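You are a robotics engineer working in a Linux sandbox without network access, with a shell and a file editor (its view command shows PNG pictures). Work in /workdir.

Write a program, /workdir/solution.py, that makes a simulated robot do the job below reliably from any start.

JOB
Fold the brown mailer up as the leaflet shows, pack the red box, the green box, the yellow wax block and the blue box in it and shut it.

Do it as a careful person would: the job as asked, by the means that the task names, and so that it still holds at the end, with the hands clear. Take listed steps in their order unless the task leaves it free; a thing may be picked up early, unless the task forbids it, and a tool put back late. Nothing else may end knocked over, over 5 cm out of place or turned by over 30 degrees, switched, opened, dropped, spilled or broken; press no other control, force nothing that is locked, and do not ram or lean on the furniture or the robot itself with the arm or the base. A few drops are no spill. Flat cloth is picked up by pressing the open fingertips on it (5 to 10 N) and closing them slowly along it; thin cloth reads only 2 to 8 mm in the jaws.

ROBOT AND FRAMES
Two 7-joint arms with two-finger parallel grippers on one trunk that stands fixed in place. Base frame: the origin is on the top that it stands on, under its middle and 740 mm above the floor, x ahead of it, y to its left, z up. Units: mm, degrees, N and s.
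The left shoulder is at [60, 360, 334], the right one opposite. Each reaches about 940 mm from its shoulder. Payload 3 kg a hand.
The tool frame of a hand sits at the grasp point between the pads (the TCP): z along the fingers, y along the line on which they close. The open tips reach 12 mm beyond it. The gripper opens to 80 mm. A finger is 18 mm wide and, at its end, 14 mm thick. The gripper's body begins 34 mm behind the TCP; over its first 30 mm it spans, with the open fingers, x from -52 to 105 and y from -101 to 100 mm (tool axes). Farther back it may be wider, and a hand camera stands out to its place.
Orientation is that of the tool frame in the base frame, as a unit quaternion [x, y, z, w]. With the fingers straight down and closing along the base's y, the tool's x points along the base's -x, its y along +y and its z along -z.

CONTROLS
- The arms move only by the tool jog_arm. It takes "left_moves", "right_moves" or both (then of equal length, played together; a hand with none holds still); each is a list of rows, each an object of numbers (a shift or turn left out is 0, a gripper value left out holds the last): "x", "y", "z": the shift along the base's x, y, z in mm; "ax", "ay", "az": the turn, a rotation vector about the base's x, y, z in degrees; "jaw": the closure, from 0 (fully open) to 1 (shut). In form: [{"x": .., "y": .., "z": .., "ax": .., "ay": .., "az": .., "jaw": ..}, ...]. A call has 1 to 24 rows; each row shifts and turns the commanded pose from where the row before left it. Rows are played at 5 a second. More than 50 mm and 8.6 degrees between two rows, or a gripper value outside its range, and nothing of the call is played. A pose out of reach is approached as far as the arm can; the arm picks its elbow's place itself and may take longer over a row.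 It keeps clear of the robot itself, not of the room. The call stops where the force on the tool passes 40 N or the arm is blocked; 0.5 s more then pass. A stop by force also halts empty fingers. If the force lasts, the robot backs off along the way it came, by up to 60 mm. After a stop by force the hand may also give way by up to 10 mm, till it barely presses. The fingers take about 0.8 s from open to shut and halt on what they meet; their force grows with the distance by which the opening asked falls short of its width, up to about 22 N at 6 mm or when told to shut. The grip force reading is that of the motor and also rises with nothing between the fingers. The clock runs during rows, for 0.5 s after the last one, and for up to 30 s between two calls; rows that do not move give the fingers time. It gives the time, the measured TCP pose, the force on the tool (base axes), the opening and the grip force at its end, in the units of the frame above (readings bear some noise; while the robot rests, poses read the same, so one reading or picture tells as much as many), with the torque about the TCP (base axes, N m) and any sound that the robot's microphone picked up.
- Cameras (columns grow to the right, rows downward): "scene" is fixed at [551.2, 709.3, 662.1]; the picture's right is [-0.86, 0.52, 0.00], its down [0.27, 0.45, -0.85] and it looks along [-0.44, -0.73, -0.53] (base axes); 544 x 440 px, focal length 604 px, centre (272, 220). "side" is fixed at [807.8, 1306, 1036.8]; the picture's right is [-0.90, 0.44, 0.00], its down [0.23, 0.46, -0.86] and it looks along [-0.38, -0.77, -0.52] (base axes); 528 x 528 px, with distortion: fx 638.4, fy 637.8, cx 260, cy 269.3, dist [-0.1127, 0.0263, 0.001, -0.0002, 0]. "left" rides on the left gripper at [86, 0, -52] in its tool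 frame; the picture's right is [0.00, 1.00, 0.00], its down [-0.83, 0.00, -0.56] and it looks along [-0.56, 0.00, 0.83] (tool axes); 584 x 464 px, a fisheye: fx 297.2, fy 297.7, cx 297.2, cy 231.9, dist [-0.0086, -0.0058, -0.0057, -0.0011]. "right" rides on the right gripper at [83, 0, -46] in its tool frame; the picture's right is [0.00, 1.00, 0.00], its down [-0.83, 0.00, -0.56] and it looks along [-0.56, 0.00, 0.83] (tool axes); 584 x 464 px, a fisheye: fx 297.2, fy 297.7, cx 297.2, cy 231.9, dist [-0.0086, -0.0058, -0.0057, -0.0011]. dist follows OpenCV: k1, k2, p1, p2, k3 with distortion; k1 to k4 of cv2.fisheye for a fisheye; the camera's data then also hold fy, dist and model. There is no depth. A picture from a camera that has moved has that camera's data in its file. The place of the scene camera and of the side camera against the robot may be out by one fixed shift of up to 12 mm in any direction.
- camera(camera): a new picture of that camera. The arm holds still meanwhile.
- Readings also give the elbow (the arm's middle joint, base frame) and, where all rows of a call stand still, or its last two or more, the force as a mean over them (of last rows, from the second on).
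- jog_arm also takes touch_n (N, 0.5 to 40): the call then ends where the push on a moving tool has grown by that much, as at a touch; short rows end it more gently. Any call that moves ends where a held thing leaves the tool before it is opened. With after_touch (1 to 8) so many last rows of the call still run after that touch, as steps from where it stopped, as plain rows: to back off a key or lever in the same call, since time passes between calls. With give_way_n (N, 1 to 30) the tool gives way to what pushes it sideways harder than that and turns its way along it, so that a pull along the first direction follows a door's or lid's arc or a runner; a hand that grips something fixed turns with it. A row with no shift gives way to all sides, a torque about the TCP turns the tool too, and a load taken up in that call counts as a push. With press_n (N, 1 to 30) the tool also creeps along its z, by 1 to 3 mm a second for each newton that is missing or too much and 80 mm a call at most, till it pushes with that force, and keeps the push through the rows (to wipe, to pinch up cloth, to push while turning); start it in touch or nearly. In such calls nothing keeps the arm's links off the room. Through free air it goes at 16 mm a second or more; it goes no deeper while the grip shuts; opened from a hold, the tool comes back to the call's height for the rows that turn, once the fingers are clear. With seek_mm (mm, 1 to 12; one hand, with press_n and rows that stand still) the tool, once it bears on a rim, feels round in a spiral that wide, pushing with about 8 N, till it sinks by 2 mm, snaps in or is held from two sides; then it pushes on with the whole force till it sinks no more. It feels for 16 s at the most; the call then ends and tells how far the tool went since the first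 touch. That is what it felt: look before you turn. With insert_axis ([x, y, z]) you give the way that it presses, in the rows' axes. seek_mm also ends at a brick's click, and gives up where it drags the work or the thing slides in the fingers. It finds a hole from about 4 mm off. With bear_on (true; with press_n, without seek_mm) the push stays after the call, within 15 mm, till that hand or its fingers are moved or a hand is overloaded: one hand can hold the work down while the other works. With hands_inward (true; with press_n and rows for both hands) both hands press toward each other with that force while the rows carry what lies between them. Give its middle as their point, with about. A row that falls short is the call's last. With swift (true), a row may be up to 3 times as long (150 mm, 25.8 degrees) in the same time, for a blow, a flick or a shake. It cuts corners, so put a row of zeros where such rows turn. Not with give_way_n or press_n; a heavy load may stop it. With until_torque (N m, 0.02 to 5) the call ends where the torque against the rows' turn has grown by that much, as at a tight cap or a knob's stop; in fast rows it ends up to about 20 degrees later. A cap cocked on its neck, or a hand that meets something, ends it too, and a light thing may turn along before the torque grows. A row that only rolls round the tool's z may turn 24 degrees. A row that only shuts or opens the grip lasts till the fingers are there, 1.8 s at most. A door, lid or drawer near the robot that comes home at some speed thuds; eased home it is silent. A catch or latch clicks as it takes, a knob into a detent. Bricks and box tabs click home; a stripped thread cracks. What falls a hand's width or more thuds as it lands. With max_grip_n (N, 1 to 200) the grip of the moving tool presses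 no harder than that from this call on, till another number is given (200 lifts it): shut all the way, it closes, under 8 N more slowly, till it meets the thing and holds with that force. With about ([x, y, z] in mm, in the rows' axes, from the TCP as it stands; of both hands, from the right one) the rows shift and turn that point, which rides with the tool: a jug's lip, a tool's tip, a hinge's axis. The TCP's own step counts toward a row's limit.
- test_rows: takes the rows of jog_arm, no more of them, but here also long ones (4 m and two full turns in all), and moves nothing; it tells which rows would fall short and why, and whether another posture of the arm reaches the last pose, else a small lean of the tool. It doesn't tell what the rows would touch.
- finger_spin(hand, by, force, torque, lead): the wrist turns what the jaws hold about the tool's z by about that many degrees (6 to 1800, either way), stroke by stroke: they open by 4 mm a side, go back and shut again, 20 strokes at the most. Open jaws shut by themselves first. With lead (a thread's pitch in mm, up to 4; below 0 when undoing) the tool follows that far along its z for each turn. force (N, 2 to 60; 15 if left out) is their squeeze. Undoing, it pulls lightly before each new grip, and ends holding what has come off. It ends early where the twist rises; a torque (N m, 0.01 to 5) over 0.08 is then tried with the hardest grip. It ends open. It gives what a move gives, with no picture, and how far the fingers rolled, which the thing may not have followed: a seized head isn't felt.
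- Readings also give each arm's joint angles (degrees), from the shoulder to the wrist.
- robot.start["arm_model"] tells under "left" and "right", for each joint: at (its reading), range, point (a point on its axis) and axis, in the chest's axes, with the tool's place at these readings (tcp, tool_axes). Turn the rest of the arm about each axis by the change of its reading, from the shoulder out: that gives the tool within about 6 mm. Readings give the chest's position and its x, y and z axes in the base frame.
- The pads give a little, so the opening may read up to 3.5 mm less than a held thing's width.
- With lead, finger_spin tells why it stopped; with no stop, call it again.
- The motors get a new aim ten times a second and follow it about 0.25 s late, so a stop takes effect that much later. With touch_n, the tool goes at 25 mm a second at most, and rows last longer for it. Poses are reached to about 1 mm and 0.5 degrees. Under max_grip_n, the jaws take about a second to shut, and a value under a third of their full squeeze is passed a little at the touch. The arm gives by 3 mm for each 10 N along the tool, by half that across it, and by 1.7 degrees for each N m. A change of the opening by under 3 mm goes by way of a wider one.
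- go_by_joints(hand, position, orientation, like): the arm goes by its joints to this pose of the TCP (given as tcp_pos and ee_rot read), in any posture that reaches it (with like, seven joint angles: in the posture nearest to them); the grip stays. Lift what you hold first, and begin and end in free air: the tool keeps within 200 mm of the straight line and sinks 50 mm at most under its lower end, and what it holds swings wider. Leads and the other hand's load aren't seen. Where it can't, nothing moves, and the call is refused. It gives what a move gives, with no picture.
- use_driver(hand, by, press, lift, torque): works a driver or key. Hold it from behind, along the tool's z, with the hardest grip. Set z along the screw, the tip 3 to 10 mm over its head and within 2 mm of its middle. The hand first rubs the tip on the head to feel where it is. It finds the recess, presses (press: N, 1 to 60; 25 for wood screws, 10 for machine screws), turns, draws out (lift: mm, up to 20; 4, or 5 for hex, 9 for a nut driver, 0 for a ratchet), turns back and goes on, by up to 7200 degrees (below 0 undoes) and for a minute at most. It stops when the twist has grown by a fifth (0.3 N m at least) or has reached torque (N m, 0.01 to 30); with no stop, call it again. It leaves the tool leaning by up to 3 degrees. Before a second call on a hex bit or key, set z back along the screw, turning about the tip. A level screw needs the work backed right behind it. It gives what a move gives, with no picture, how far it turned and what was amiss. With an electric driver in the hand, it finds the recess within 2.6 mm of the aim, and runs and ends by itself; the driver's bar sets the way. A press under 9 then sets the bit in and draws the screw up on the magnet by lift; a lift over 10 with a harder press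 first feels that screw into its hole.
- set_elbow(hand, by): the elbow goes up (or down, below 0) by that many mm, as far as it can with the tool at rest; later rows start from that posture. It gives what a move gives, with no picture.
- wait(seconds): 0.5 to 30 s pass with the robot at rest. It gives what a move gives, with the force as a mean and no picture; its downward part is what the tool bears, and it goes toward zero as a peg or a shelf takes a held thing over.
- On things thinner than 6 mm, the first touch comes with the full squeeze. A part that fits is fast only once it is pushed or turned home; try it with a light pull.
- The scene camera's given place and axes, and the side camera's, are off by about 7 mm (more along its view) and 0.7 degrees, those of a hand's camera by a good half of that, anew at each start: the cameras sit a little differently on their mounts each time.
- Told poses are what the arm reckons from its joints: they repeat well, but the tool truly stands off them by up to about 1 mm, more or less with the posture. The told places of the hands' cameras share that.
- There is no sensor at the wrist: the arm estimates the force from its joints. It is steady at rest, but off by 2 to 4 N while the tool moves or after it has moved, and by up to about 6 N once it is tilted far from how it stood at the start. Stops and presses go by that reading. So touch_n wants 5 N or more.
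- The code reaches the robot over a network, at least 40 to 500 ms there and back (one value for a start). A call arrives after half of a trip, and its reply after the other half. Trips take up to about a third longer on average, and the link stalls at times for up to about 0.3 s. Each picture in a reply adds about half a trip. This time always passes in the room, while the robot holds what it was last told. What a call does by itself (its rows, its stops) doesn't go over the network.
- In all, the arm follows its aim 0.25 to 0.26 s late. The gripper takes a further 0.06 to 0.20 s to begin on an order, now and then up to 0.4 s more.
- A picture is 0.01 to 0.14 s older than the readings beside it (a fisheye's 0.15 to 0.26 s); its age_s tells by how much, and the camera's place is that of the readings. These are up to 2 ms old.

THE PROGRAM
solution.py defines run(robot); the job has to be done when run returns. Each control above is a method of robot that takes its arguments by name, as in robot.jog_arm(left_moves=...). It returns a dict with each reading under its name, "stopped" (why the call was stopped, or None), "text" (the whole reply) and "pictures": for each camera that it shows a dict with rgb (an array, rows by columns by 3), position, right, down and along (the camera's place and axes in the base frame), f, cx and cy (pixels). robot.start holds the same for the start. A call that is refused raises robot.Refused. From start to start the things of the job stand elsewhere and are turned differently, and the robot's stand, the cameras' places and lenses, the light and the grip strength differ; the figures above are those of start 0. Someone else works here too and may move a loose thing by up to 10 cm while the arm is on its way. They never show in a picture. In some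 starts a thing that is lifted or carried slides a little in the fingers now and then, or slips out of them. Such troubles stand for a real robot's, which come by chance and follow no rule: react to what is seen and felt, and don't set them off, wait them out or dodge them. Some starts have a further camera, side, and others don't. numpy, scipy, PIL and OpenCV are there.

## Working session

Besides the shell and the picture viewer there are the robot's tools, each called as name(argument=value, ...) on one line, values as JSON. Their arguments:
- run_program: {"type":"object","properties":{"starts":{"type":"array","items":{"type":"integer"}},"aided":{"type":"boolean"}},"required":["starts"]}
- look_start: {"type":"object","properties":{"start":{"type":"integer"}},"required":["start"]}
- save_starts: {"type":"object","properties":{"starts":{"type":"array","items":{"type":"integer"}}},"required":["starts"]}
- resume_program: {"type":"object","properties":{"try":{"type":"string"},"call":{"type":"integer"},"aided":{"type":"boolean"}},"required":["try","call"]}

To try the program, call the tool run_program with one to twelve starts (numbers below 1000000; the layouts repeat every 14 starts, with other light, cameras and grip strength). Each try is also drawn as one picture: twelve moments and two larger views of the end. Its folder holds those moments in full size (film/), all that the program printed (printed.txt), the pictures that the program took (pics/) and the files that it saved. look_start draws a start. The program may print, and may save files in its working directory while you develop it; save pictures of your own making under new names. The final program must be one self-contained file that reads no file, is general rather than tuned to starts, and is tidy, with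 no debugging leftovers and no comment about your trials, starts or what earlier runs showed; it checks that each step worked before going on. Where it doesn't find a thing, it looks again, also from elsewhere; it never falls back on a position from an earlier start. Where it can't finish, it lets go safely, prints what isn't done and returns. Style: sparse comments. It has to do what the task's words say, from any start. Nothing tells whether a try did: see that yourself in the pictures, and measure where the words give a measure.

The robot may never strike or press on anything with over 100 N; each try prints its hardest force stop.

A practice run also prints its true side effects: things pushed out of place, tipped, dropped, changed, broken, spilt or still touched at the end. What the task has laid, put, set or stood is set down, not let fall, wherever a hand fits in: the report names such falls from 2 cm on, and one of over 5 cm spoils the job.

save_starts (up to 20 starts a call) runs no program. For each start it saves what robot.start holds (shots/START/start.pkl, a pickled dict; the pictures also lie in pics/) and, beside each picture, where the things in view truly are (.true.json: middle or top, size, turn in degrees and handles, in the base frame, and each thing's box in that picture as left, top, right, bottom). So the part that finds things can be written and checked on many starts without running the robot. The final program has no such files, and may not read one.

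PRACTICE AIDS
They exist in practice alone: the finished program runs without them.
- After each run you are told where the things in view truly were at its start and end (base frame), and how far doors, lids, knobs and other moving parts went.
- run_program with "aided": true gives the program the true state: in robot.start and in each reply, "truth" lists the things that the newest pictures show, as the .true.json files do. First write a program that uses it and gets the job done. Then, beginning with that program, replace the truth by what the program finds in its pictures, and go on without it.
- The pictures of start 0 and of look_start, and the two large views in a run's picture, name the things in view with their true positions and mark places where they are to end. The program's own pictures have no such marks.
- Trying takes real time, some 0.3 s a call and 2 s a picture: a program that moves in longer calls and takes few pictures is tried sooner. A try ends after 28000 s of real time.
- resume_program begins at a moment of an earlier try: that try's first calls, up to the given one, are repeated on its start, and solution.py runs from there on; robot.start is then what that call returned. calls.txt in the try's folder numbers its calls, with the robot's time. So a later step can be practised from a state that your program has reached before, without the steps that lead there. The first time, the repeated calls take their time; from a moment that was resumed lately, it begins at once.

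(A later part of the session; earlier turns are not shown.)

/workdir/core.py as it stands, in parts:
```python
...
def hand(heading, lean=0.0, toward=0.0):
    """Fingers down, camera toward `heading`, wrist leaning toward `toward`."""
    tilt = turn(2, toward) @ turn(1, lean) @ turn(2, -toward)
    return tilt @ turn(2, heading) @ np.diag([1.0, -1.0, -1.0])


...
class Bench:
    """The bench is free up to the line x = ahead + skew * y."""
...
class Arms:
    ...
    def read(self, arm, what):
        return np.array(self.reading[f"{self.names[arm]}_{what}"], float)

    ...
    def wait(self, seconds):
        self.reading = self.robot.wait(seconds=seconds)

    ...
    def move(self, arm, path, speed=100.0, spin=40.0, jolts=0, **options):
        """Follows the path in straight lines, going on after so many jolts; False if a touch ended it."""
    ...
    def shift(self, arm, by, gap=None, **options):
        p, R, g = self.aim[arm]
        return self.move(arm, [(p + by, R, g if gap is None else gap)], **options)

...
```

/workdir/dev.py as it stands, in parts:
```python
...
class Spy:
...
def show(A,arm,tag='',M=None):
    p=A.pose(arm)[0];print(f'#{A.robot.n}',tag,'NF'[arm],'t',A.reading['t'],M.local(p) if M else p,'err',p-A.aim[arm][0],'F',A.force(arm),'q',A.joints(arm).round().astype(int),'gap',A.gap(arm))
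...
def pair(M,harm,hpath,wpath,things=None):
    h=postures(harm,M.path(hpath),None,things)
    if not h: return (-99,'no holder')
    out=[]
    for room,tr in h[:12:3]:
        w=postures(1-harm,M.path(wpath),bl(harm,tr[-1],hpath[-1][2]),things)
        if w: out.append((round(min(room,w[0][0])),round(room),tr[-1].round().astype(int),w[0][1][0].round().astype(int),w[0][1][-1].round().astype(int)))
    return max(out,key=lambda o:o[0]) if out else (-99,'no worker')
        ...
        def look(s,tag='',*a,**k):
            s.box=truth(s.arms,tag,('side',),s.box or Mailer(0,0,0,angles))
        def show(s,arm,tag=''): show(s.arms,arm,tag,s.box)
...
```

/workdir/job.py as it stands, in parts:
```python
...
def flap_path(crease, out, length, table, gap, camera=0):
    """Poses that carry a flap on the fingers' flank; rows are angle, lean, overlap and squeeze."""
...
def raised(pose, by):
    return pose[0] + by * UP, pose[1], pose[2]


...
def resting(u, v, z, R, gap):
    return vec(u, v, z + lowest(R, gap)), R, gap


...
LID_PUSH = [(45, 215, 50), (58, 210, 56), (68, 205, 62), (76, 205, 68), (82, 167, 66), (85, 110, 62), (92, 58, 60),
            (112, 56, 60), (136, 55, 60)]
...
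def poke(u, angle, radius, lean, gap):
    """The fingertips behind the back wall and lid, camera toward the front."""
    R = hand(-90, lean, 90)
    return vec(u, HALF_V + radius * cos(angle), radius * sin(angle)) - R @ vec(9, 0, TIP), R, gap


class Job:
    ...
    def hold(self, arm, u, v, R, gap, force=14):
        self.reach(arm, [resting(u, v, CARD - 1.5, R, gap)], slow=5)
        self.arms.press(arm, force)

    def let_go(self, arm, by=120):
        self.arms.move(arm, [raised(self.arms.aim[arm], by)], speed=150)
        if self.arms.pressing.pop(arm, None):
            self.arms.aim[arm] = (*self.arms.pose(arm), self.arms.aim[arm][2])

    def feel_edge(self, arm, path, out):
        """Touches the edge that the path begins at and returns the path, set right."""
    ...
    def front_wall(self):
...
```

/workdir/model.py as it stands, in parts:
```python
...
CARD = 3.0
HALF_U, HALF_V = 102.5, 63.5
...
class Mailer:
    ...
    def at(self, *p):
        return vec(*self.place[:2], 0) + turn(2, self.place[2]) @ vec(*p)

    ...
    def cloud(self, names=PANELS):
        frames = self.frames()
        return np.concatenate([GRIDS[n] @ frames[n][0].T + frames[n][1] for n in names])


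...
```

```bash
cd /workdir && cat model.py job.py
```

```text
from core import *


# ---------------------------------------------------------------- the mailer

# The blank in its own frame: u across, v toward the lid, z up; sides are +1 and -1.
# Each panel has its parent, a point on its crease, the way it points and its outline.
CARD = 3.0
HALF_U, HALF_V = 102.5, 63.5


def symmetric(half):
    return half + [(-u, v) for u, v in half[::-1]]


PANELS = {
    "floor": (None, (0, 0), (0, 1), symmetric([(102.5, -63.5), (102.5, 63.5)])),
    "front": ("floor", (0, -63.5), (0, -1), symmetric([(99.5, -126), (99.5, -63.5)])),
    "back": ("floor", (0, 63.5), (0, 1), symmetric([(99.5, 63.5), (99.5, 126.5)])),
    "lid": ("back", (0, 126.5), (0, 1), symmetric([(92, 126.5), (92, 250)])),
    "tuck": ("lid", (0, 250), (0, 1), symmetric([(87, 250), (87, 287), (81, 301), (67, 307)]))}
for s in (1, -1):
    for name, parent, u0, outline in [
            ("front ear", "front", 99.5, [(99.5, -124), (134, -122), (159.5, -109), (159.5, -67), (99.5, -67)]),
            ("back ear", "back", 99.5, [(99.5, 67), (159.5, 67), (159.5, 109), (134, 122), (99.5, 124)]),
            ("outer", "floor", 102.5, [(102.5, -64.5), (166, -64.5), (166, 64.5), (102.5, 64.5)]),
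            ("rim", ("outer", s), 166, [(166, -61), (173, -61), (173, 61), (166, 61)]),
            ("inner", ("rim", s), 173, [(173, -61), (234.5, -58), (234.5, 58), (173, 61)]),
            ("wing", "lid", 92, [(92, 128), (104, 131), (118, 139), (129, 152), (140, 172), (146, 190),
                                 (146, 224), (92, 242)])]:
        PANELS[name, s] = (parent, (s * u0, 0), (s, 0), [(s * u, v) for u, v in outline[::s]])


class Mailer:
    def __init__(self, x, y, yaw, angles=()):
        self.place = vec(x, y, yaw)
        self.angles = {**dict.fromkeys(PANELS, 0.0), **dict(angles)}

    def at(self, *p):
        return vec(*self.place[:2], 0) + turn(2, self.place[2]) @ vec(*p)

    def local(self, p):
        return (p - vec(*self.place[:2], 0)) @ turn(2, self.place[2])

    def path(self, path):
        return [(self.at(*p), turn(2, self.place[2]) @ R, g) for p, R, g in path]

    def frames(self):
        """For each panel, the turn and shift that take the flat blank's points to it."""
        out = {None: (turn(2, self.place[2]), vec(*self.place[:2], CARD / 2))}
        for name, (parent, crease, (du, dv), _) in PANELS.items():
            R, t = out[parent]
            fold = turn(0, dv * self.angles[name]) if dv else turn(1, -du * self.angles[name])
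            c = vec(*crease, 0)
            out[name] = R @ fold, t + R @ (c - fold @ c)
        return out

    def point(self, panel, u, v):
        R, t = self.frames()[panel]
        return t + R @ vec(u, v, 0)

    def cloud(self, names=PANELS):
        frames = self.frames()
        return np.concatenate([GRIDS[n] @ frames[n][0].T + frames[n][1] for n in names])


def grid(outline, step=8.0):
    ring = np.array(outline, np.float32)
    us, vs = (np.linspace(a, b, int((b - a) / step) + 2) for a, b in zip(ring.min(0), ring.max(0)))
    return np.array([(u, v, 0) for u in us for v in vs
                     if cv2.pointPolygonTest(ring, (float(u), float(v)), True) > -1])


GRIDS = {name: grid(panel[3]) for name, panel in PANELS.items()}
from model import *

LOG = lambda *a: None


def lowest(R, gap):
    """How far the fingertips reach below the TCP."""
    return -R[2, 2] * TIP + abs(R[2, 0]) * 9 + abs(R[2, 1]) * (gap / 2 + 8)


def heading(a):
    return vec(cos(a), sin(a), 0)


def flap_path(crease, out, length, table, gap, camera=0):
    """Poses that carry a flap on the fingers' flank; rows are angle, lean, overlap and squeeze."""
    o, path = heading(out), []
    for angle, lean, overlap, squeeze in table:
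        def ray(a):
            return cos(a) * o + sin(a) * UP
        edge = crease + (length - squeeze) * ray(angle) + CARD / 2 * ray(angle - 90)
        corner = edge - overlap * ray(max(angle, 90 - lean))
        path.append((corner + TIP * ray(90 - lean) + 9 * ray(-lean), hand(out + camera, lean, out), gap))
    return path


def raised(pose, by):
    return pose[0] + by * UP, pose[1], pose[2]


def backed(pose, by):
    return pose[0] - by * pose[1][:, 2], pose[1], pose[2]


def moved(path, by):
    return [(p + by, R, g) for p, R, g in path]


def resting(u, v, z, R, gap):
    return vec(u, v, z + lowest(R, gap)), R, gap


WALL = [(0, 0, -0.7, 0), (0, 0, 0.6, 6), (10, 0, 0, 7.5), (20, 3, 0, 8.5), (31, 8, 0, 9), (45, 16, 9, 7),
        (60, 20, 14, 5), (75, 22, 13, 2), (90, 24, 11, 0), (105, 27, 10, 0), (120, 30, 9, 0), (130, 30, 9, 0),
        (139, 30, 9, 0)]
LID_LIFT = [(0.17, 243.5, 0), (-0.14, 239.5, 0), (3, 239, 2), (10, 239, 14), (20, 238, 34), (30, 237, 50),
            (40, 212, 50), (55, 205, 56), (68, 205, 62), (76, 205, 68)]
LID_PUSH = [(45, 215, 50), (58, 210, 56), (68, 205, 62), (76, 205, 68), (82, 167, 66), (85, 110, 62), (92, 58, 60),
            (112, 56, 60), (136, 55, 60)]
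LID_LEAVE = [(91, 62, 60), (78, 122, 64), (72, 215, 64), (66, 285, 50)]
SLIP = 0.35


def poke(u, angle, radius, lean, gap):
    """The fingertips behind the back wall and lid, camera toward the front."""
    R = hand(-90, lean, 90)
    return vec(u, HALF_V + radius * cos(angle), radius * sin(angle)) - R @ vec(9, 0, TIP), R, gap


class Job:
    def __init__(self, arms):
        self.arms, self.box = arms, None

    def reach(self, arm, path, height=90, slow=4):
        """Comes down to the first pose of a path that is given in the mailer's frame."""
        path = self.box.path(path)
        self.arms.things = cKDTree(self.box.cloud())
        self.arms.approach(arm, [raised(path[0], height)] + path)
        self.arms.move(arm, [raised(path[0], slow + 6), raised(path[0], slow)], speed=150)
        self.arms.move(arm, path[:1], speed=7, jolts=2)
        return path

    def hold(self, arm, u, v, R, gap, force=14):
        self.reach(arm, [resting(u, v, CARD - 1.5, R, gap)], slow=5)
        self.arms.press(arm, force)

    def let_go(self, arm, by=120):
        self.arms.move(arm, [raised(self.arms.aim[arm], by)], speed=150)
        if self.arms.pressing.pop(arm, None):
            self.arms.aim[arm] = (*self.arms.pose(arm), self.arms.aim[arm][2])

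    def feel_edge(self, arm, path, out):
        """Touches the edge that the path begins at and returns the path, set right."""
        o = turn(2, self.box.place[2]) @ heading(out)
        path = self.reach(arm, moved(path[:1], 8 * heading(out)) + path)[1:]
        if self.arms.move(arm, moved(path[:1], -8 * o), speed=7, jolts=2, touch_n=5):
            raise Failed("an edge of the mailer wasn't felt")
        path = moved(path, o * ((self.arms.pose(arm)[0] - path[0][0]) @ o))
        self.arms.move(arm, [raised(path[0], -1.3), path[1]], speed=8, jolts=2)
        return path[1:]

    def drag(self, x, y, near=10.0):
        """Slides the mailer over the bench under the fingertips, which slip as they go."""
        for _ in range(8):
            shift = vec(x, y, 0) - self.box.at(0, 0, 0)
            if np.linalg.norm(shift) < near:
                return
            shift = unit(shift) * min(130, np.linalg.norm(shift) * (1 + SLIP))
            ahead, strokes = -np.sign(sin(self.box.place[2])), []
            if self.box.angles["back"] > 15:
                spots = [(u, 40, hand(-90, 10, 90)) for u in (0, -12, -24)]
            else:
                spots = [(0, 115 if ahead > 0 else v, hand(a - self.box.place[2], 10, 40 - self.box.place[2]))
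                         for v in (0, -35) for a in (40, 220)]
            for u, v, R in spots:
                p, R, g = self.box.path([resting(u, v, CARD - 2.5, R, 80)])[0]
                strokes.append([(p + 100 * UP, R, g), (p, R, g), (p + shift, R, g), (p + shift + 100 * UP, R, g)])
            self.arms.things = cKDTree(self.box.cloud())
            path = self.arms.approach(FAR, *strokes)
            self.arms.move(FAR, [raised(path[1], 12), raised(path[1], 6)], speed=200)
            self.arms.move(FAR, path[1:2], speed=7, jolts=2)
            self.arms.move(FAR, path[2:3], speed=16, jolts=8)
            self.arms.move(FAR, path[3:], speed=200)
            self.look()
        raise Failed("the mailer doesn't slide into place")

    def pinch(self, panel, u, v, gap=80):
        """The two poses, in the mailer's frame, that take a panel by its free edge."""
        R, t = Mailer(0, 0, 0, self.box.angles).frames()[panel]
        normal = np.degrees(np.arctan2(R[1, 2], R[0, 2]))
        return [(t + R @ vec(u, v, 0), hand(normal + side), gap) for side in (90, -90)]

    def steer(self, arm, grips, places):
        """Takes the mailer by a standing panel and slides it through the places; the hand keeps hold."""
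        self.arms.things = cKDTree(self.box.cloud())
        path = self.arms.approach(arm, *[
            self.box.path([backed(grip, 60), grip]) + [Mailer(*place).path([(*grip[:2], 0)])[0] for place in places]
            for grip in grips])
        self.arms.move(arm, path[1:2])
        self.arms.move(arm, [(*path[1][:2], 0)] * 2)
        if self.arms.gap(arm) < 0.5:
            raise Failed("the mailer wasn't gripped")
        self.arms.move(arm, path[2:], speed=70, spin=35, jolts=2)

    def release(self, arm, by=70):
        self.arms.move(arm, [(*self.arms.aim[arm][:2], 80)] * 2)
        self.let_go(arm, by)

    def back_wall(self, fully):
        if fully:
            self.hold(FAR, -15, -50, hand(-90, 12, -90), 80)
        else:
            self.hold(FAR, -25, 45, hand(-90), 80)
        if self.box.angles["back"] < 15:
            rows = LID_LIFT + LID_PUSH[4:] * fully
            path = self.feel_edge(NEAR, [poke(-25, *row, 40) for row in rows], 90)
        else:
            _, v, z = self.box.local(self.box.point("tuck", 0, 307))
            rest = np.degrees(np.arctan2(z, v - HALF_V))
            rows = [(rest - 5, 262, 45), (rest - 5, 222, 55)] + [row for row in LID_PUSH if row[0] > rest]
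            path = self.reach(NEAR, [poke(-25, *row, 40) for row in rows], height=50, slow=0)
        self.arms.move(NEAR, path[1:], speed=45, jolts=3)
        self.arms.wait(15 if fully else 5)
        self.look("bent")
        self.arms.move(NEAR, self.box.path([poke(-25, *row, 40) for row in LID_LEAVE[0 if fully else 2:]]))
        self.let_go(FAR)
        self.look("rest")
        self.park(NEAR)

    def park(self, arm):
        self.arms.things = cKDTree(self.box.cloud())
        self.arms.approach(arm, [(vec(360, 580 if arm == FAR else -580, 300), hand(180), 80)])

    def front_wall(self):
        self.hold(FAR, 80, 10, hand(-90, 12, 90), 80, 17)
        path = flap_path(vec(0, -HALF_V, CARD / 2), -90, 62.5, WALL, 70, 180)
        path = self.feel_edge(NEAR, path[:5] + moved(path[5:6], vec(-30, 0, 0)) + moved(path[6:], vec(-56, 0, 0)), -90)
        self.arms.move(NEAR, path[1:4], speed=20, jolts=3)
        self.look("lifted");self.show(NEAR);self.show(FAR)
        self.arms.move(NEAR, path[4:], speed=35, jolts=3)
        self.arms.wait(15)
        self.look("bent")
        self.arms.move(NEAR, path[-2:6:-1], speed=80)
        self.let_go(NEAR)
        self.let_go(FAR)
```

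```bash
cd /workdir && cat dev.py mock.py s_fold.py m.sh cam.py mont.py
```

```text
from model import *
import time
np.set_printoptions(precision=1,suppress=True,linewidth=200)
TN={'front wall':'front','back wall':'back','lid':'lid','tuck flap':'tuck'}
SN={'front ear':'front ear','back ear':'back ear','outer wall':'outer','wall top':'rim','inner wall':'inner','lid wing':'wing'}
def key(n,mirror):
    n=n[13:]
    if n in TN: return TN[n]
    s,r=n.split(' ',1);return SN[r],(1 if s=='right' else -1)*(-1 if mirror else 1)
def short(k): return k if isinstance(k,str) else (k[0][0]+'e' if 'ear' in k[0] else k[0])+'+-'[k[1]<0]
def angs(a): return ' '.join(f'{short(k)}={v:.0f}' for k,v in a.items() if abs(v)>1.5)
class Spy:
    """logs odd reply lines, keeps the newest truth"""
    def __init__(s,r): s._r=r;s.start=r.start;s.Refused=r.Refused;s.truth=r.start.get('truth');s.n=0;s.last=r.start
    def __getattr__(s,m):
        def f(**k):
            s.n+=1
            try: r=getattr(s._r,m)(**k)
            except s.Refused as e: print('  !refused',s.n,m,str(e)[:200],*[np.round(k[x]) for x in ('position','like') if x in k],s.last.get(k.get('hand','')+'_joint angles'));raise
            s.last=r
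            if r.get('truth') is not None: s.truth=r['truth']
            ex=[l.split('; the commanded')[0].replace(' (the readings are from after the stop)','').replace('the force on the tool passed its limit','force')[:170] for l in r['text'].split('\n') if not l.startswith(('t:','left_','right_','left joints','right joints','chest','stops so','taken')) and 'as was asked' not in l]
            if ex: print('  !',s.n,m,ex)
            if m=='go_by_joints':
                d=np.abs(np.array(r[k['hand']+'_joint angles'])-k['like']).max()
                if d>4: print('  !posture off',s.n,np.array(k['like']).round(),r[k['hand']+'_joint angles'])
            return r
        return f
def begin(robot,mirror=False):
    r=Spy(robot)
    if 'left_tcp_pos' not in r.start: r.start=r.wait(seconds=.5)
    return Arms(r,mirror)
def truth(A,tag='',cams=('side',),M=None):
    for c in cams: A.picture(c)
    T=A.robot.truth;T=T['things'] if isinstance(T,dict) else T;mir=A.flip[1]<0
    t=[t for t in T if t['name']=='brown mailer'][0]
    a={key(t['name'],mir):t['now'] for t in T if 'now' in t and 'mailer' in t['name']};a={k:a[k] for k in PANELS if k in a}
    m=Mailer(t['centre'][0],t['centre'][1]*A.flip[1],wrap(180-t['yaw']) if mir else t['yaw'],{**(M.angles if M else {}),**a})
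    if tag is not None: print(f'#{A.robot.n}',tag,m.place,f"z{t['centre'][2]:.0f} tilt{t['tilt']}" if t['tilt'] or t['centre'][2]>2 else '',angs(a))
    return m
def show(A,arm,tag='',M=None):
    p=A.pose(arm)[0];print(f'#{A.robot.n}',tag,'NF'[arm],'t',A.reading['t'],M.local(p) if M else p,'err',p-A.aim[arm][0],'F',A.force(arm),'q',A.joints(arm).round().astype(int),'gap',A.gap(arm))
def best(arm,path,others=None,things=None):
    w=postures(arm,path,others,things)
    return (round(w[0][0]),w[0][1][0].round().astype(int),w[0][1][-1].round().astype(int)) if w else None

def start(robot,mir=None):
    if mir is None:
        T=robot.start['truth'];T=T['things'] if isinstance(T,dict) else T
        mir=[t for t in T if t['name']=='brown mailer'][0]['centre'][1]>0
    return begin(robot,mir)
HB=[((-21,-100,-50),(21,100,-35)),((-31,-100,-100),(31,100,-50)),((-52,-19,-85),(-25,19,-46)),((72,-21,-78),(108,21,-40)),((-44,-44,-200),(44,44,-100)),((30,-8,-98),(75,8,-66))]
def handgap(pose,P,fingers=False):
    p,R,g=pose;L=(P-p)@R;B=list(HB)
    if fingers: B=[b for s in (1,-1) for b in (((-9,s*g/2,-8),(9,s*(g/2+14),12)),((-10,s*g/2,-34),(10,s*(g/2+26),-16)))]
    d=[]
    for a,b in B:
        lo,hi=np.minimum(a,b),np.maximum(a,b);e=np.maximum(lo-L,L-hi)
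        d.append((np.linalg.norm(np.maximum(e,0),axis=1)+np.minimum(e.max(1),0)).min())
    return min(d)
def handpts(pose):
    p,R,g=pose;o=[]
    for a,b in HB:
        ax=[np.linspace(x,y,int(abs(y-x)/12)+2) for x,y in zip(a,b)]
        o.append(np.stack(np.meshgrid(*ax),-1).reshape(-1,3))
    return np.concatenate(o)@R.T+p
def near(pose,M,lim=10):
    s=''
    for n in PANELS:
        P=M.cloud([n]);a,b=handgap(pose,P),handgap(pose,P,True)
        if a<lim: s+=f' {short(n)}:{a:.0f}'
        if b<lim/2: s+=f' f/{short(n)}:{b:.0f}'
    z=handpts(pose)[:,2].min()
    return s+(f' table:{z:.0f}' if z<lim+5 else '')
PARKQ=np.array([-10,0,0,135,0,45,-10.])
def bl(arm,q,g=80):
    c,r,_=body(arm,np.array(q,float)[None],g);return c[0],r
def pair(M,harm,hpath,wpath,things=None):
    h=postures(harm,M.path(hpath),None,things)
    if not h: return (-99,'no holder')
    out=[]
    for room,tr in h[:12:3]:
        w=postures(1-harm,M.path(wpath),bl(harm,tr[-1],hpath[-1][2]),things)
        if w: out.append((round(min(room,w[0][0])),round(room),tr[-1].round().astype(int),w[0][1][0].round().astype(int),w[0][1][-1].round().astype(int)))
    return max(out,key=lambda o:o[0]) if out else (-99,'no worker')
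def devjob(robot,mir=None,angles={}):
    import job
    class D(job.Job):
        def look(s,tag='',*a,**k):
            s.box=truth(s.arms,tag,('side',),s.box or Mailer(0,0,0,angles))
        def show(s,arm,tag=''): show(s.arms,arm,tag,s.box)
    j=D(start(robot,mir));j.look('start');Bench.ahead=600
    if j.arms.flip[1]<0:
        import os;Bench.ahead,Bench.skew={1:(449,-.017),4:(439,.194),12:(378,-.268)}[int(os.getcwd().split('start')[1].split('_')[0].split('/')[0])%14]
    return j
"""kinematics-only stand-in for the robot (canonical frame)"""
from dev import *
class Mock:
    class Refused(Exception): pass
    def __init__(s,q=None):
        s.q=[np.array(a,float) for a in (q or ([9,13,4,110,-1,57,14],[5,3,1,122,0,55,6]))];s.g=[80,80];s.t=0;s.n=0;s.start=s.r();s.low=(99,0)
    def r(s,stop=None):
        d={'stopped':stop,'text':'','t':round(s.t,1)}
        for a,n in enumerate(('right','left')):
            p,R=tool_pose(a,s.q[a]);d.update({n+'_tcp_pos':p,n+'_ee_rot':Rot.from_matrix(R).as_quat(),n+'_joint angles':s.q[a],n+'_finger_gap':max(s.g[a],2.),n+'_ft_force':np.zeros(3)})
        return d
    def wait(s,seconds): s.t+=seconds;s.n+=1;return s.r()
    def go_by_joints(s,hand,position,orientation,like): s.q[hand=='left']=np.array(like);s.t+=3;s.n+=1;return s.r()
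    def jog_arm(s,left_moves=None,right_moves=None,touch_n=None,**k):
        s.n+=1;s.t+=.8;a=int(left_moves is not None);rows=left_moves or right_moves;p,R=tool_pose(a,s.q[a]);low=99;sl=99
        if touch_n: rows=rows[:len(rows)//2]
        for r in rows:
            p=p+vec(r['x'],r['y'],r['z']);R=Rot.from_rotvec([r['ax'],r['ay'],r['az']],degrees=True).as_matrix()@R
            q,ok=solve(a,p,R,s.q[a][None],20);s.q[a]=q[0];s.g[a]=80*(1-r['jaw']);s.t+=.2
            if not ok[0]: print('  MOCK unreachable',s.n,'NF'[a],p,q[0].round());break
            low=min(low,clearance(a,q,s.g[a],bl(1-a,s.q[1-a],s.g[1-a]))[0]);sl=min(sl,np.minimum(q-LOW,HIGH-q).min())
        if low<5 or sl<1.5: print('  MOCK tight',s.n,'NF'[a],round(low),round(sl),p,s.q[a].round())
        return s.r('as was asked' if touch_n else None)
def mockjob(place,angles={},q=None):
    import job
    class D(job.Job):
        def look(s,tag='',*a,**k): pass
        def show(s,arm,tag=''): show(s.arms,arm,tag,s.box)
    j=D(Arms(Mock(q),False));j.box=Mailer(*place,angles);return j
def why(arm,q,gap,others=None):
    c,r,link=body(arm,q[None],gap);x,y,z=c[0].T;inner=link<=1
    return dict(trunk=gap_between(c[:,link>=2],r[link>=2],TRUNK_BALLS[:,:3],TRUNK_BALLS[:,3])[0].round(),self=gap_between(c[:,link>=4],r[link>=4],c[:,inner],r[inner])[0].round(),
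      other=gap_between(c,r,*others)[0].round() if others else 99,leaf=((Bench.ahead+Bench.skew*y+.72*z-x)*.81-r+10).min().round(),slack=np.minimum(q-LOW,HIGH-q).min().round())
import core
_p=core.postures
def _lp(arm,path,others=None,things=None,hint=None):
    w=_p(arm,path,others,things,hint)
    if not w: print('  MOCK plan','NF'[arm],path[1][0],'none');return w
    r,t=w[0];ws=[why(arm,q,path[-1][2],others) for q in t];m={k:(int(min(x[k] for x in ws)),int(np.argmin([x[k] for x in ws]))) for k in ws[0]}
    print('  MOCK plan','NF'[arm],path[-1][0].round(),'room',round(r),t[0].round().astype(int),t[-1].round().astype(int),len(t),{k:v for k,v in m.items() if v[0]<(6 if k=='slack' else 20)})
    return w
core.postures=_lp
_r=core.route
def _lr(*a):
    t=time.time();w=_r(*a)
    if w is None or len(w)>1: print('  MOCK route',w and len(w),round(time.time()-t,1),clearance(a[0],np.array([a[1],a[2]]),*a[3:6]))
    if w is None:
        for q in np.linspace(a[1],a[2],6): print('      ',q.round(),tool_pose(a[0],q)[0],clearance(a[0],q[None],*a[3:6]),{k:int(v) for k,v in why(a[0],q,a[3],a[4]).items()})
    return w
core.route=_lr
import sys;sys.path.insert(0,'/workdir')
from dev import *
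from job import *
def work(j,put=lambda *a,**k:0):
    A=j.arms
    for a in (NEAR,FAR): A.shift(a,vec(0,0,120),speed=200)
    j.park(NEAR)
    if j.box.place[2]>0:
        j.drag(245,-165);put(245,-165,j.box.place[2])
        j.front_wall();j.look('rest');put(*j.box.place,front=78);j.park(NEAR)
        j.steer(FAR,j.pinch('front',30,-112),[(215,-158,a) for a in (110,150,190,230,270)]);j.show(FAR);j.release(FAR);j.look('turned');put(215,-158,-90,front=78)
        j.back_wall(True)
    else:
        j.drag(74,-150,8);put(74,-150,j.box.place[2])
        j.back_wall(False);put(74,-150,j.box.place[2],back=40)
        j.drag(180,-165);put(180,-165,j.box.place[2],back=40)
        j.back_wall(True);put(180,-165,j.box.place[2],back=78)
        j.steer(FAR,moved(j.pinch('tuck',0,290),vec(0,-15,0)),[(165,-185,-65),(158,-190,-40),(158,-190,-15),(158,-190,10),(175,-182,30),(215,-175,50),(240,-175,70),(245,-175,90)]);j.show(FAR);j.release(FAR);j.look('turned')
        put(245,-175,90,back=78)
        j.front_wall();j.look('rest')
def run(robot):
    try: work(devjob(robot))
    except Failed as e: print('FAILED',e)
if __name__=='__main__':
    from mock import *
    import job
    d=job.Job.drag
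    def drag(s,x,y,*a,**k):
        s.look=lambda *a:setattr(s,'box',Mailer(x,y,s.box.place[2],s.box.angles));d(s,x,y,*a,**k);del s.look
    job.Job.drag=drag
    def put(*a,**k): j.box=Mailer(*a,k);print('PUT',np.array(a))
    for p in ((142,-195,87),(134,-179,-99)):
        Bench.ahead,Bench.skew=(600,0) if p[2]>0 else (439,.194)
        j=mockjob(p);work(j,put);print(j.arms.reading['t'],j.arms.robot.n)
python3 ${1:-solution.py} 2>&1 | grep -a -v '^    ' | cut -c1-190| awk '{ if ($0 ~ /MOCK plan/) {c++; if (c<=2) print; else l=$0} else {if(c>2) print "   ..."c l; c=0; print}}'
import numpy as np, cv2, json
def project(c,P):
    P=np.asarray(P,float)-np.asarray(c['position'])
    x,y,z=P@np.asarray(c['right']),P@np.asarray(c['down']),P@np.asarray(c['along'])
    m=c.get('model')
    if m=='fisheye':
        r=np.hypot(x,y)+1e-9; t=np.arctan2(r,z); k=c['dist']; t=np.minimum(t,1.35)
        td=t*(1+k[0]*t**2+k[1]*t**4+k[2]*t**6+k[3]*t**8); u,v=x/r*td,y/r*td
    else:
        z=np.maximum(z,1e-3);u,v=x/z,y/z
        if m=='radial':
            k1,k2,p1,p2,k3=c['dist']; r2=u*u+v*v; g=1+k1*r2+k2*r2**2+k3*r2**3
            u,v=u*g+2*p1*u*v+p2*(r2+2*u*u),v*g+p1*(r2+2*v*v)+2*p2*u*v
    return np.stack([c['cx']+c['f']*u,c['cy']+c.get('fy',c['f'])*v],-1)
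def rect(c,o,ex,ey,w,h,s=1.0):
    j,i=np.meshgrid(np.arange(int(w*s))/s,np.arange(int(h*s))/s)
    P=np.asarray(o,float)+j[...,None]*np.asarray(ex,float)+i[...,None]*np.asarray(ey,float)
    uv=project(c,P).astype(np.float32)
    return cv2.remap(c['rgb'],uv[...,0],uv[...,1],cv2.INTER_CUBIC)
def load(p):
    c=json.load(open(p[:-4]+'.json')); c['rgb']=cv2.imread(p)[...,::-1].copy(); return c
def save(p,a): cv2.imwrite(p,a[...,::-1] if a.ndim==3 else a)
import sys,cv2,numpy as np
# mont.py out cols x0,y0,x1,y1 scale files...
out,cols,box,sc=sys.argv[1],int(sys.argv[2]),sys.argv[3],float(sys.argv[4]);ims=[]
for f in sys.argv[5:]:
    a=cv2.imread(f)
    if box!='-': x0,y0,x1,y1=map(int,box.split(','));a=a[y0:y1,x0:x1]
    ims.append(cv2.resize(a,None,fx=sc,fy=sc,interpolation=cv2.INTER_AREA if sc<1 else cv2.INTER_CUBIC))
h,w=max(a.shape[0] for a in ims),max(a.shape[1] for a in ims);S=np.zeros((h*((len(ims)+cols-1)//cols),w*cols,3),np.uint8)
for i,a in enumerate(ims): S[i//cols*h:i//cols*h+a.shape[0],i%cols*w:i%cols*w+a.shape[1]]=a
cv2.imwrite(out,S)
```

View /workdir/start0/pics/000_scene.png

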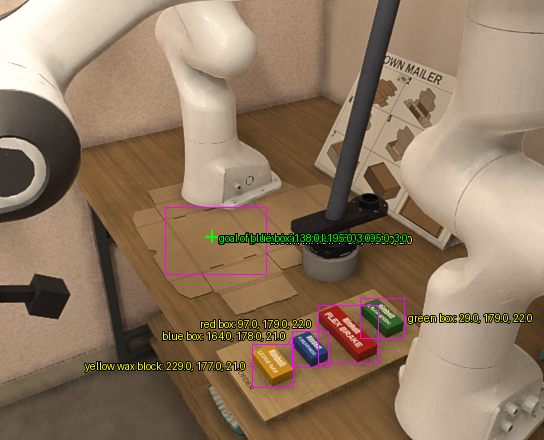

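View /workdir/start0/pics/000_side.png

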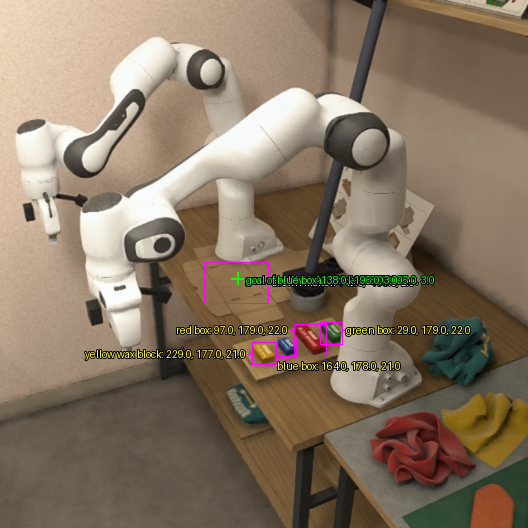

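```bash
cd /workdir && ls runs | tail -5 && ls runs/033_start0 && cat runs/033_start0/printed.txt && cut -c1-200 runs/033_start0/calls.txt | head -50
```

```text
030_start0
030_start4
031_start0
032_start0
033_start0
calls.txt
film
film.png
pics
printed.txt
solution.py
#1 start [ 142. -195.   87.]  
#11  [ 219. -172.   88.]  
#17  [ 239. -166.   89.]  
  !posture off 22 [ 14.   1.  16. 161.  -1.  18.  32.] [9.8, 1.0, 20.6, 160.7, -1.2, 18.5, 32.6]
#29 lifted [ 234. -167.   88.]  front=27
#29  N t 49.0 [   3.3 -130.8   39.2] err [ 3.8 -0.2  0.8] F [12.3 -3.1 -1.2] q [  7  15  21 158  -6  15  35] gap 69.5
#29  F t 49.0 [79.5  9.  16.2] err [-2.8 -1.  -0.2] F [-6.7  4.9 16.5] q [ 65  28   2 137 -49  15 -68] gap 80.0
#32 bent [ 219. -170.   81.]  front=8
#36 rest [ 219. -170.   81.]  front=8
  ! 41 jog_arm ['stopped in row 1 (left hand): force at 40 N']
FAILED the left arm stopped in row 1 (left hand): the force on the tool passed its limit at 40 N (the readings are from after the stop); the commanded pose is now the measured one
1 0.1 s camera
2 1.3 s jog_arm
3 2.5 s jog_arm
4 5.0 s go_by_joints
5 8.0 s go_by_joints
6 9.4 s jog_arm
7 10.9 s jog_arm
8 16.3 s jog_arm
9 20.3 s jog_arm
10 21.5 s jog_arm
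11 21.6 s camera
12 22.6 s go_by_joints
13 24.0 s jog_arm
14 25.6 s jog_arm
15 28.5 s jog_arm
16 29.7 s jog_arm
17 29.8 s camera
18 31.9 s go_by_joints
19 33.2 s jog_arm
20 34.6 s jog_arm
21 36.6 s jog_arm
22 39.2 s go_by_joints
23 40.2 s jog_arm
24 41.6 s jog_arm
25 42.7 s jog_arm
26 44.9 s jog_arm
27 46.6 s jog_arm
28 49.0 s jog_arm
29 49.1 s camera
30 54.3 s jog_arm
31 69.9 s wait
32 70.0 s camera
33 71.5 s jog_arm
34 72.9 s jog_arm
35 74.2 s jog_arm
36 74.3 s camera
37 76.2 s go_by_joints
38 77.2 s jog_arm
39 80.5 s go_by_joints
40 81.7 s jog_arm
41 82.6 s jog_arm
```

```bash
cd /workdir
python3 - <<'E'
import re
s=open('job.py').read()
a=s.index('WALL = [');b=s.index('LID_LIFT =')
s=s[:a]+'''LIFT = [(0, 0, -0.7, 0), (0, 0, 0.6, 6), (10, 0, 0, 7), (20, 0, 0, 7.5), (30, 0, 0, 7.5), (40, 0, 0, 7), (50, 0, 0, 6.5)]
WALL = [(12, 25, 4, -12), (12, 25, 4, 4), (28, 28, 10, 6), (45, 28, 14, 5), (60, 26, 14, 4), (75, 24, 13, 2),
        (90, 24, 11, 0), (105, 27, 10, 0), (120, 30, 9, 0), (130, 30, 9, 0), (139, 30, 9, 0)]
'''+s[b:]
a=s.index('    def front_wall')
s=s[:a]+'''    def front_wall(self):
        self.hold(FAR, 80, 10, hand(-90, 12, 90), 80, 20)
        crease = vec(0, -HALF_V, CARD / 2)
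        path = self.feel_edge(NEAR, flap_path(crease, -90, 62.5, LIFT, 70, 180), -90)
        self.arms.move(NEAR, path[1:], speed=20, jolts=3)
        self.look("lifted");self.show(NEAR);self.show(FAR)
        self.arms.shift(NEAR, self.box.at(0, -45, 5) - self.box.at(0, 0, 0))
        self.look("rest")
        path = self.box.path(flap_path(crease - vec(56, 0, 0), -90, 62.5, WALL, 70, 180))
        self.arms.move(NEAR, [raised(path[0], 15)])
        self.arms.move(NEAR, path, speed=35, jolts=3)
        self.arms.wait(15)
        self.look("bent");self.show(NEAR);self.show(FAR)
        self.arms.move(NEAR, path[-2:4:-1], speed=80)
        self.let_go(NEAR)
        self.let_go(FAR)
'''
open('job.py','w').write(s)
E
cp s_fold.py solution.py; ./m.sh | head -30
```

```text
  MOCK plan N [ 360. -580.  300.] room 30 [-40 -29   3 153   2  57 -38] [-40 -29   3 153   2  57 -38] 2 {}
  MOCK plan F [ 267. -159.  114.] room 30 [ 80  21   1 128  18  27 -75] [ 66  21   1 127  18  30 -89] 12 {}
PUT [ 245. -165.   87.]
  MOCK plan F [239. -85.  15.] room 30 [ 60  13   8 143 -34  23 -85] [ 66  28  -1 137 -49  14 -71] 5 {}
  MOCK plan N [ 354. -171.   55.] room 3 [ 14   1  16 160  -1  18  34] [ 17  10  12 163 -15   8  47] 12 {'other': (3, 11)}
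  MOCK tight 20 N 3 11 [ 354.5 -170.7   55.4] [ 17.  10.  12. 163. -15.   8.  46.]
#20  N t 46.4 [  -0.  -109.6   55.4] err [-0.  -0.  -0.1] F [0. 0. 0.] q [ 17  10  12 163 -15   8  46] gap 70.0
#20  F t 46.4 [80.1 10.  15.1] err [0. 0. 0.] F [0. 0. 0.] q [ 66  28  -1 137 -49  14 -71] gap 80.0
#25  N t 71.2 [-56.3 -37.8  43.7] err [-0.1 -0.3  0.1] F [0. 0. 0.] q [ -4  11  28 162  14  37  14] gap 70.0
#25  F t 71.2 [80.1 10.  15.1] err [0. 0. 0.] F [0. 0. 0.] q [ 66  28  -1 137 -49  14 -71] gap 80.0
PUT [ 245. -165.   87.]
  MOCK plan N [ 360. -580.  300.] room 30 [-40 -29   3 153   2  57 -38] [-40 -29   3 153   2  57 -38] 2 {}
  MOCK plan F [ 141. -188.   49.] room 15 [  33   26   28  124  -21   35 -196] [ 92  30  -9 125  11  26 -16] 20 {'other': (15, 19)}
#35  F t 93.8 [-28.4 102.5  49.1] err [-0.3  0.   0.2] F [0. 0. 0.] q [ 92  30  -9 125  11  26 -16] gap 2.0
PUT [ 215 -158  -90]
  MOCK plan F [ 165. -143.   15.] room 23 [ 82  17  -3 135 -24  28 101] [ 84  31  -6 132 -30  18 107] 5 {}
  MOCK route 2 0.0 [ 8.4 32.5]
  MOCK plan N [ 254. -133.   36.] room 30 [ 39  20 -13 131   9  30  19] [ 31  29   2 138  29  71   8] 28 {}
  MOCK plan N [ 360. -580.  300.] room 30 [-40 -29   3 153   2  57 -38] [-40 -29   3 153   2  57 -38] 2 {}
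158.6 56
  MOCK tight 1 N -32 67 [ 651.5 -225.9  396.7] [ 9.  8.  4. 98. -1. 73. 14.]
  MOCK plan N [ 360. -580.  300.] room 30 [-40 -29   3 153   2  57 -38] [-40 -29   3 153   2  57 -38] 2 {}
  MOCK plan F [ 167. -158.  114.] room 30 [ 68  24   2 121  16  32 -84] [ 74  17   4 134  18  25 -79] 11 {}
PUT [  74. -150.  -99.]
  MOCK plan F [ 122. -132.   14.] room 29 [ 39  21  41 137 -28  30  94] [ 50  34  27 132 -43  22 105] 5 {}
  MOCK plan N [ 204. -145.  195.] room 8 [ 33   2  -5 159   1  19  37] [  8   1  21 151  35  91  17] 20 {'other': (19, 19), 'leaf': (8, 4)}
   ...3  MOCK plan N [ 360. -580.  300.] room 30 [-40 -29   3 153   2  57 -38] [-40 -29   3 153   2  57 -38] 2 {}
PUT [  74. -150.  -99.]
  MOCK plan F [ 242. -174.  114.] room 8 [ 80  17   2 131  16  35  60] [ 71  24  -1 120  14  42  50] 12 {'trunk': (8, 3)}
  MOCK plan F [ 244. -163.  114.] room 20 [ 80  16   3 134  16  34  60] [ 70  23  -1 122  14  41  49] 12 {}
```

run_program(starts=[0], aided=true)

```text
start 0: the program ran to its end; ended at 100 s after 49 calls; force stops 0; side effects: mailer right front ear is still touched; picture: runs/034_start0/film.png
truly, at the start (base frame, mm): brown mailer middle [142.0, -195.0, 2.0], turned 87.0 degrees; red box middle [97.0, 179.0, 22.0], turned 89.0 degrees; brown mailer inside top [138.0, -195.0, 3.0], turned 87.0 degrees; green box middle [29.0, 179.0, 22.0], turned 89.0 degrees; yellow wax block middle [229.0, 177.0, 21.0], turned 89.0 degrees; blue box middle [164.0, 178.0, 21.0], turned 89.0 degrees
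truly, at the end (base frame, mm): brown mailer middle [220.0, -141.0, 2.0], turned -99.0 degrees; red box middle [97.0, 179.0, 22.0], turned 89.0 degrees; brown mailer inside top [224.0, -142.0, 3.0], turned -99.0 degrees; green box middle [29.0, 179.0, 22.0], turned 89.0 degrees; yellow wax block middle [229.0, 177.0, 21.0], turned 89.0 degrees; blue box middle [164.0, 178.0, 21.0], turned 89.0 degrees; brown mailer front wall middle [153.0, -131.0, 33.0], turned to 82.6 degrees (shut 90.0, open 0.0); brown mailer right front ear middle [114.0, -245.0, 29.0], turned to -46.5 degrees (shut 90.0, open 0.0); brown mailer right outer wall middle [199.0, -275.0, 2.0], turned to 0.1 degrees (shut 90.0, open 0.0); brown mailer right wall top middle [193.0, -309.0, 2.0], turned to 0.1 degrees (shut 90.0, open 0.0); brown mailer right inner wall middle [188.0, -343.0, 2.0], turned to -0.0 degrees (shut 90.0, open 0.0); brown mailer back wall middle [315.0, -157.0, 1.0], turned to -0.4 degrees (shut 90.0, open 0.0); brown mailer left front ear middle [173.0, -3.0, 32.0], turned to -0.9 degrees (shut 90.0, open 0.0); brown mailer right back ear middle [293.0, -283.0, 2.0], turned to 0.2 degrees (shut 90.0, open 0.0); brown mailer left outer wall middle [242.0, -8.0, 2.0], turned to 0.0 degrees (shut 90.0, open 0.0); brown mailer left wall top middle [247.0, 26.0, 2.0], turned to 0.0 degrees (shut 90.0, open 0.0)
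truly, parts that move: brown mailer left front ear turns from 90 (shut) to 0 (open) degrees: -0 at the start, -3.8 to 0.2 on the way, -0.9 at the end; brown mailer left inner wall turns from 90 (shut) to 0 (open) degrees: 0 at the start, 0 to 0 on the way, 0 at the end; brown mailer left wall top turns from 90 (shut) to 0 (open) degrees: 0 at the start, 0 to 0 on the way, 0 at the end; brown mailer left outer wall turns from 90 (shut) to 0 (open) degrees: 0 at the start, 0 to 0.1 on the way, 0 at the end; brown mailer front wall turns from 90 (shut) to 0 (open) degrees: 0 at the start, -0.1 to 136.6 on the way, 82.6 at the end; brown mailer back wall turns from 90 (shut) to 0 (open) degrees: -0 at the start, -0.4 to -0 on the way, -0.4 at the end; brown mailer right outer wall turns from 90 (shut) to 0 (open) degrees: 0 at the start, 0 to 0.1 on the way, 0.1 at the end; brown mailer right front ear turns from 90 (shut) to 0 (open) degrees: -0 at the start, -86.2 to -0 on the way, -46.5 at the end
#1 start [ 142. -195.   87.]  
#11  [ 219. -174.   88.]  
#17  [ 242. -166.   88.]  
  !posture off 22 [ 14.   1.  16. 161.  -1.  18.  33.] [9.3, 1.3, 20.5, 160.6, -1.9, 18.0, 33.8]
#29 lifted [ 238. -167.   87.]  front=45
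#29  N t 50.3 [   3.2 -118.    56.7] err [ 3.4 -0.1  1.3] F [10.2 -1.1  1.5] q [ 19   9  11 163 -13   8  44] gap 69.8
#29  F t 50.3 [79.7  9.5 16.3] err [-2.2 -0.7 -0.2] F [-3.4  5.4 21.6] q [ 64  28   2 137 -50  14 -69] gap 80.0
#31 rest [ 238. -167.   87.]  front=18
#36 bent [ 236. -167.   87.]  front=137 fe+=-4 fe-=-4
#36  N t 75.2 [-55.9 -41.7  44.3] err [ 1.8 -0.1  0.7] F [4.  0.  4.4] q [  0  10  25 163  16  37  12] gap 69.8
#36  F t 75.2 [79.1  7.4 16.4] err [-2.1 -1.4 -0.1] F [-3.2  2.2 21.4] q [ 64  28   2 137 -50  15 -69] gap 80.0
#40 rest [ 237. -167.   87.]  front=81
#47  F t 96.5 [-26.4  92.5  49.6] err [-0.9 -0.5  0.2] F [0.6 1.4 1.1] q [ 86  30  -4 125   5  26 -12] gap 2.8
  ! 49 jog_arm ['left hand out of reach, approached as far as the arm can: row 2 (row 2: the arm would meet the other arm; short by 12.0 mm and 0.0 degrees)']
FAILED the left arm fell short
```

View /workdir/runs/034_start0/film.png

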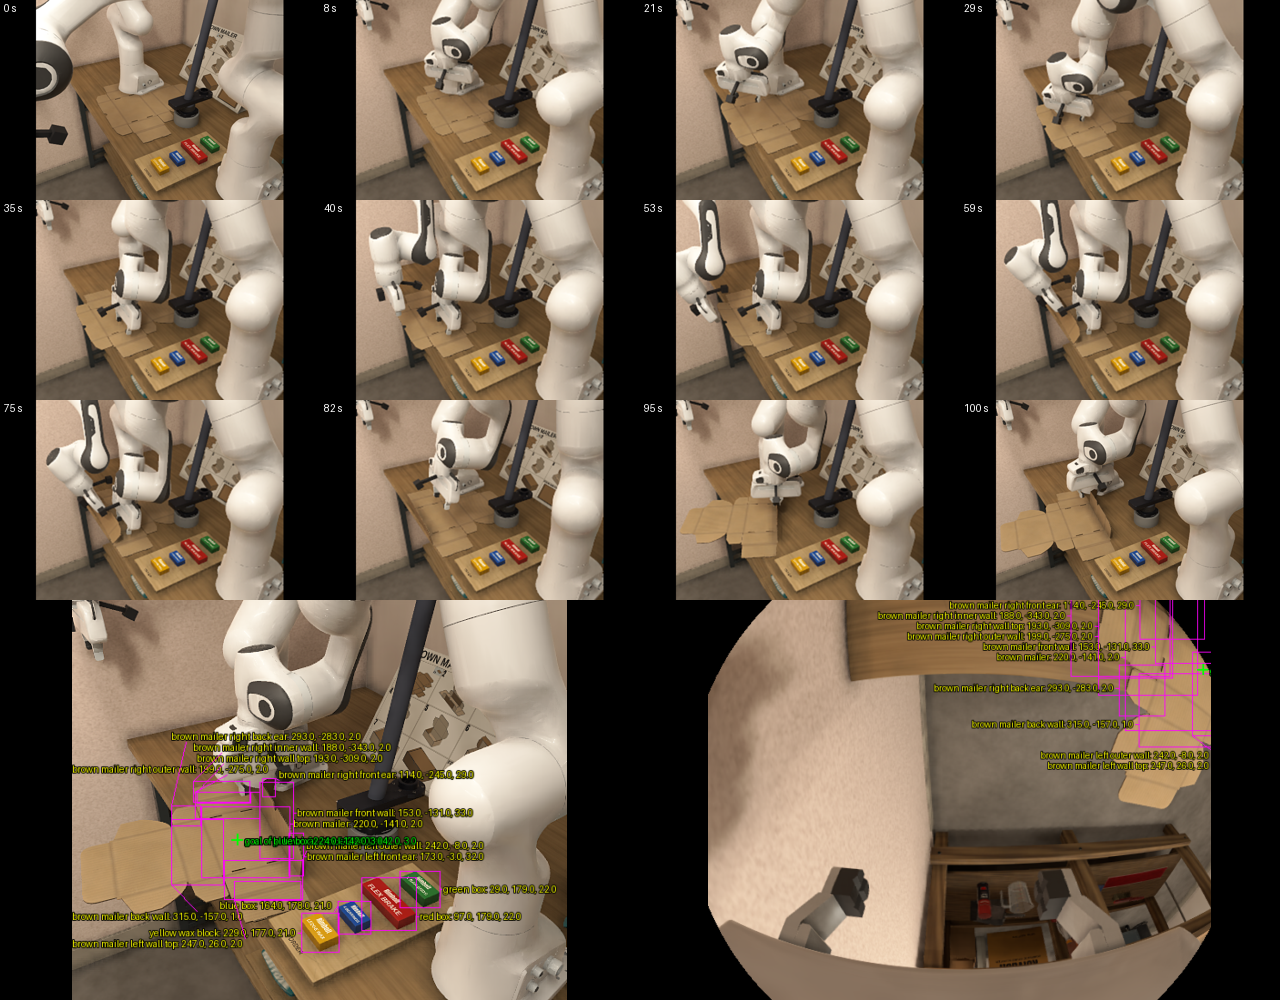

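```bash
cd /workdir
cat > t.py <<'E'
from dev import *
from job import *
Bench.ahead=600
rows=[(0,243,0),(20,238,0),(8,225,40),(25,222,50)]+LID_PUSH
for x,y in ((215,-158),(240,-150),(240,-110),(260,-110)):
  for yaw in (190,205,220,235):
    M=Mailer(x,y,yaw,dict(front=81))
    P=M.cloud();S=P[P[:,2]>8]
    h=resting(-15,-40,1.5,hand(-90,12,-90),80)
    print(x,y,yaw,'base',int(np.hypot(S[:,0]-60,S[:,1]+360).min()),'post',int(np.hypot(S[:,0],S[:,1]).min()),'ymax',int(P[:,1].max()),'com',int(P[:,0].mean()),*pair(M,FAR,[raised(h,80),h],[poke(-25,*r,40) for r in rows]))
E
python3 t.py
```

```text
215 -158 190 base 238 post 124 ymax -60 com 226 -99 no worker
215 -158 205 base 194 post 161 ymax -10 com 243 27 30 [ 74  30  -4 141 -15  -3  21] [ 63  38 -54 156  92  30 -11] [ 67  32 -48 161  89  83  -4]
215 -158 220 base 149 post 185 ymax 33 com 257 30 30 [ 81  30 -10 140 -26  -1  48] [ -2  21  -1 156   5   2  43] [  5  22  11 156  62  57   4]
215 -158 235 base 109 post 193 ymax 64 com 269 30 30 [ 73  30  -3 136 -49   7  84] [ 14  25  -5 147  14   9  30] [ 15  24   5 150  51  62   7]
240 -150 190 base 246 post 129 ymax -52 com 251 7 30 [ 63  30   6 140   7  -2 -19] [ 73  49 -62 163 102  43  -5] [ 64  30 -47 164 101  82  -1]
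240 -150 205 base 201 post 165 ymax -2 com 268 23 30 [ 72  30  -2 141   0  -3   5] [-10  19   0 162   4  -2  51] [  7  21   6 158  76  58   2]
240 -150 220 base 158 post 195 ymax 41 com 282 30 30 [ 77  30  -9 140 -25  -1  44] [  7  23  -5 152  19   6  33] [ 15  23   1 152  63  62   5]
240 -150 235 base 121 post 209 ymax 72 com 294 30 30 [ 74  30  -6 137 -44   5  77] [ 17  27  -7 142  17  12  29] [ 16  26   4 146  50  64   9]
240 -110 190 base 286 post 98 ymax -12 com 251 -99 no worker
240 -110 205 base 241 post 130 ymax 37 com 268 30 30 [ 69  28   0 148   5  -7  -1] [ 67  36 -51 154  88  28   0] [ 67  30 -42 156  93  80   2]
240 -110 220 base 198 post 165 ymax 81 com 282 30 30 [ 80  28 -11 147 -10  -6  31] [ 12  23  -5 152  18   6  40] [ 19  24   3 150  68  61   7]
240 -110 235 base 160 post 186 ymax 112 com 294 30 30 [ 64  28  -1 140 -67   6  95] [ 26  28 -11 141  23  13  29] [ 25  27   1 143  56  65  10]
260 -110 190 base 288 post 113 ymax -12 com 271 8 30 [ 56  29  10 145  17  -5 -33] [ 71  38 -56 161  98  31   2] [ 74  33 -49 161 108  84   4]
260 -110 205 base 243 post 141 ymax 37 com 288 30 30 [ 65  28  -1 146  -4  -6   3] [ -1  20   0 160  11   0  53] [ 16  23   3 153  81  59   5]
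260 -110 220 base 200 post 178 ymax 81 com 302 30 30 [ 76  28 -11 146 -16  -6  33] [ 13  24  -6 148  18   8  40] [ 15  25   5 147  65  61   9]
260 -110 235 base 166 post 202 ymax 112 com 314 30 30 [ 62  28  -1 139 -65   5  90] [ 26  29 -12 137  23  15  29] [ 23  28   1 140  54  66  11]
```

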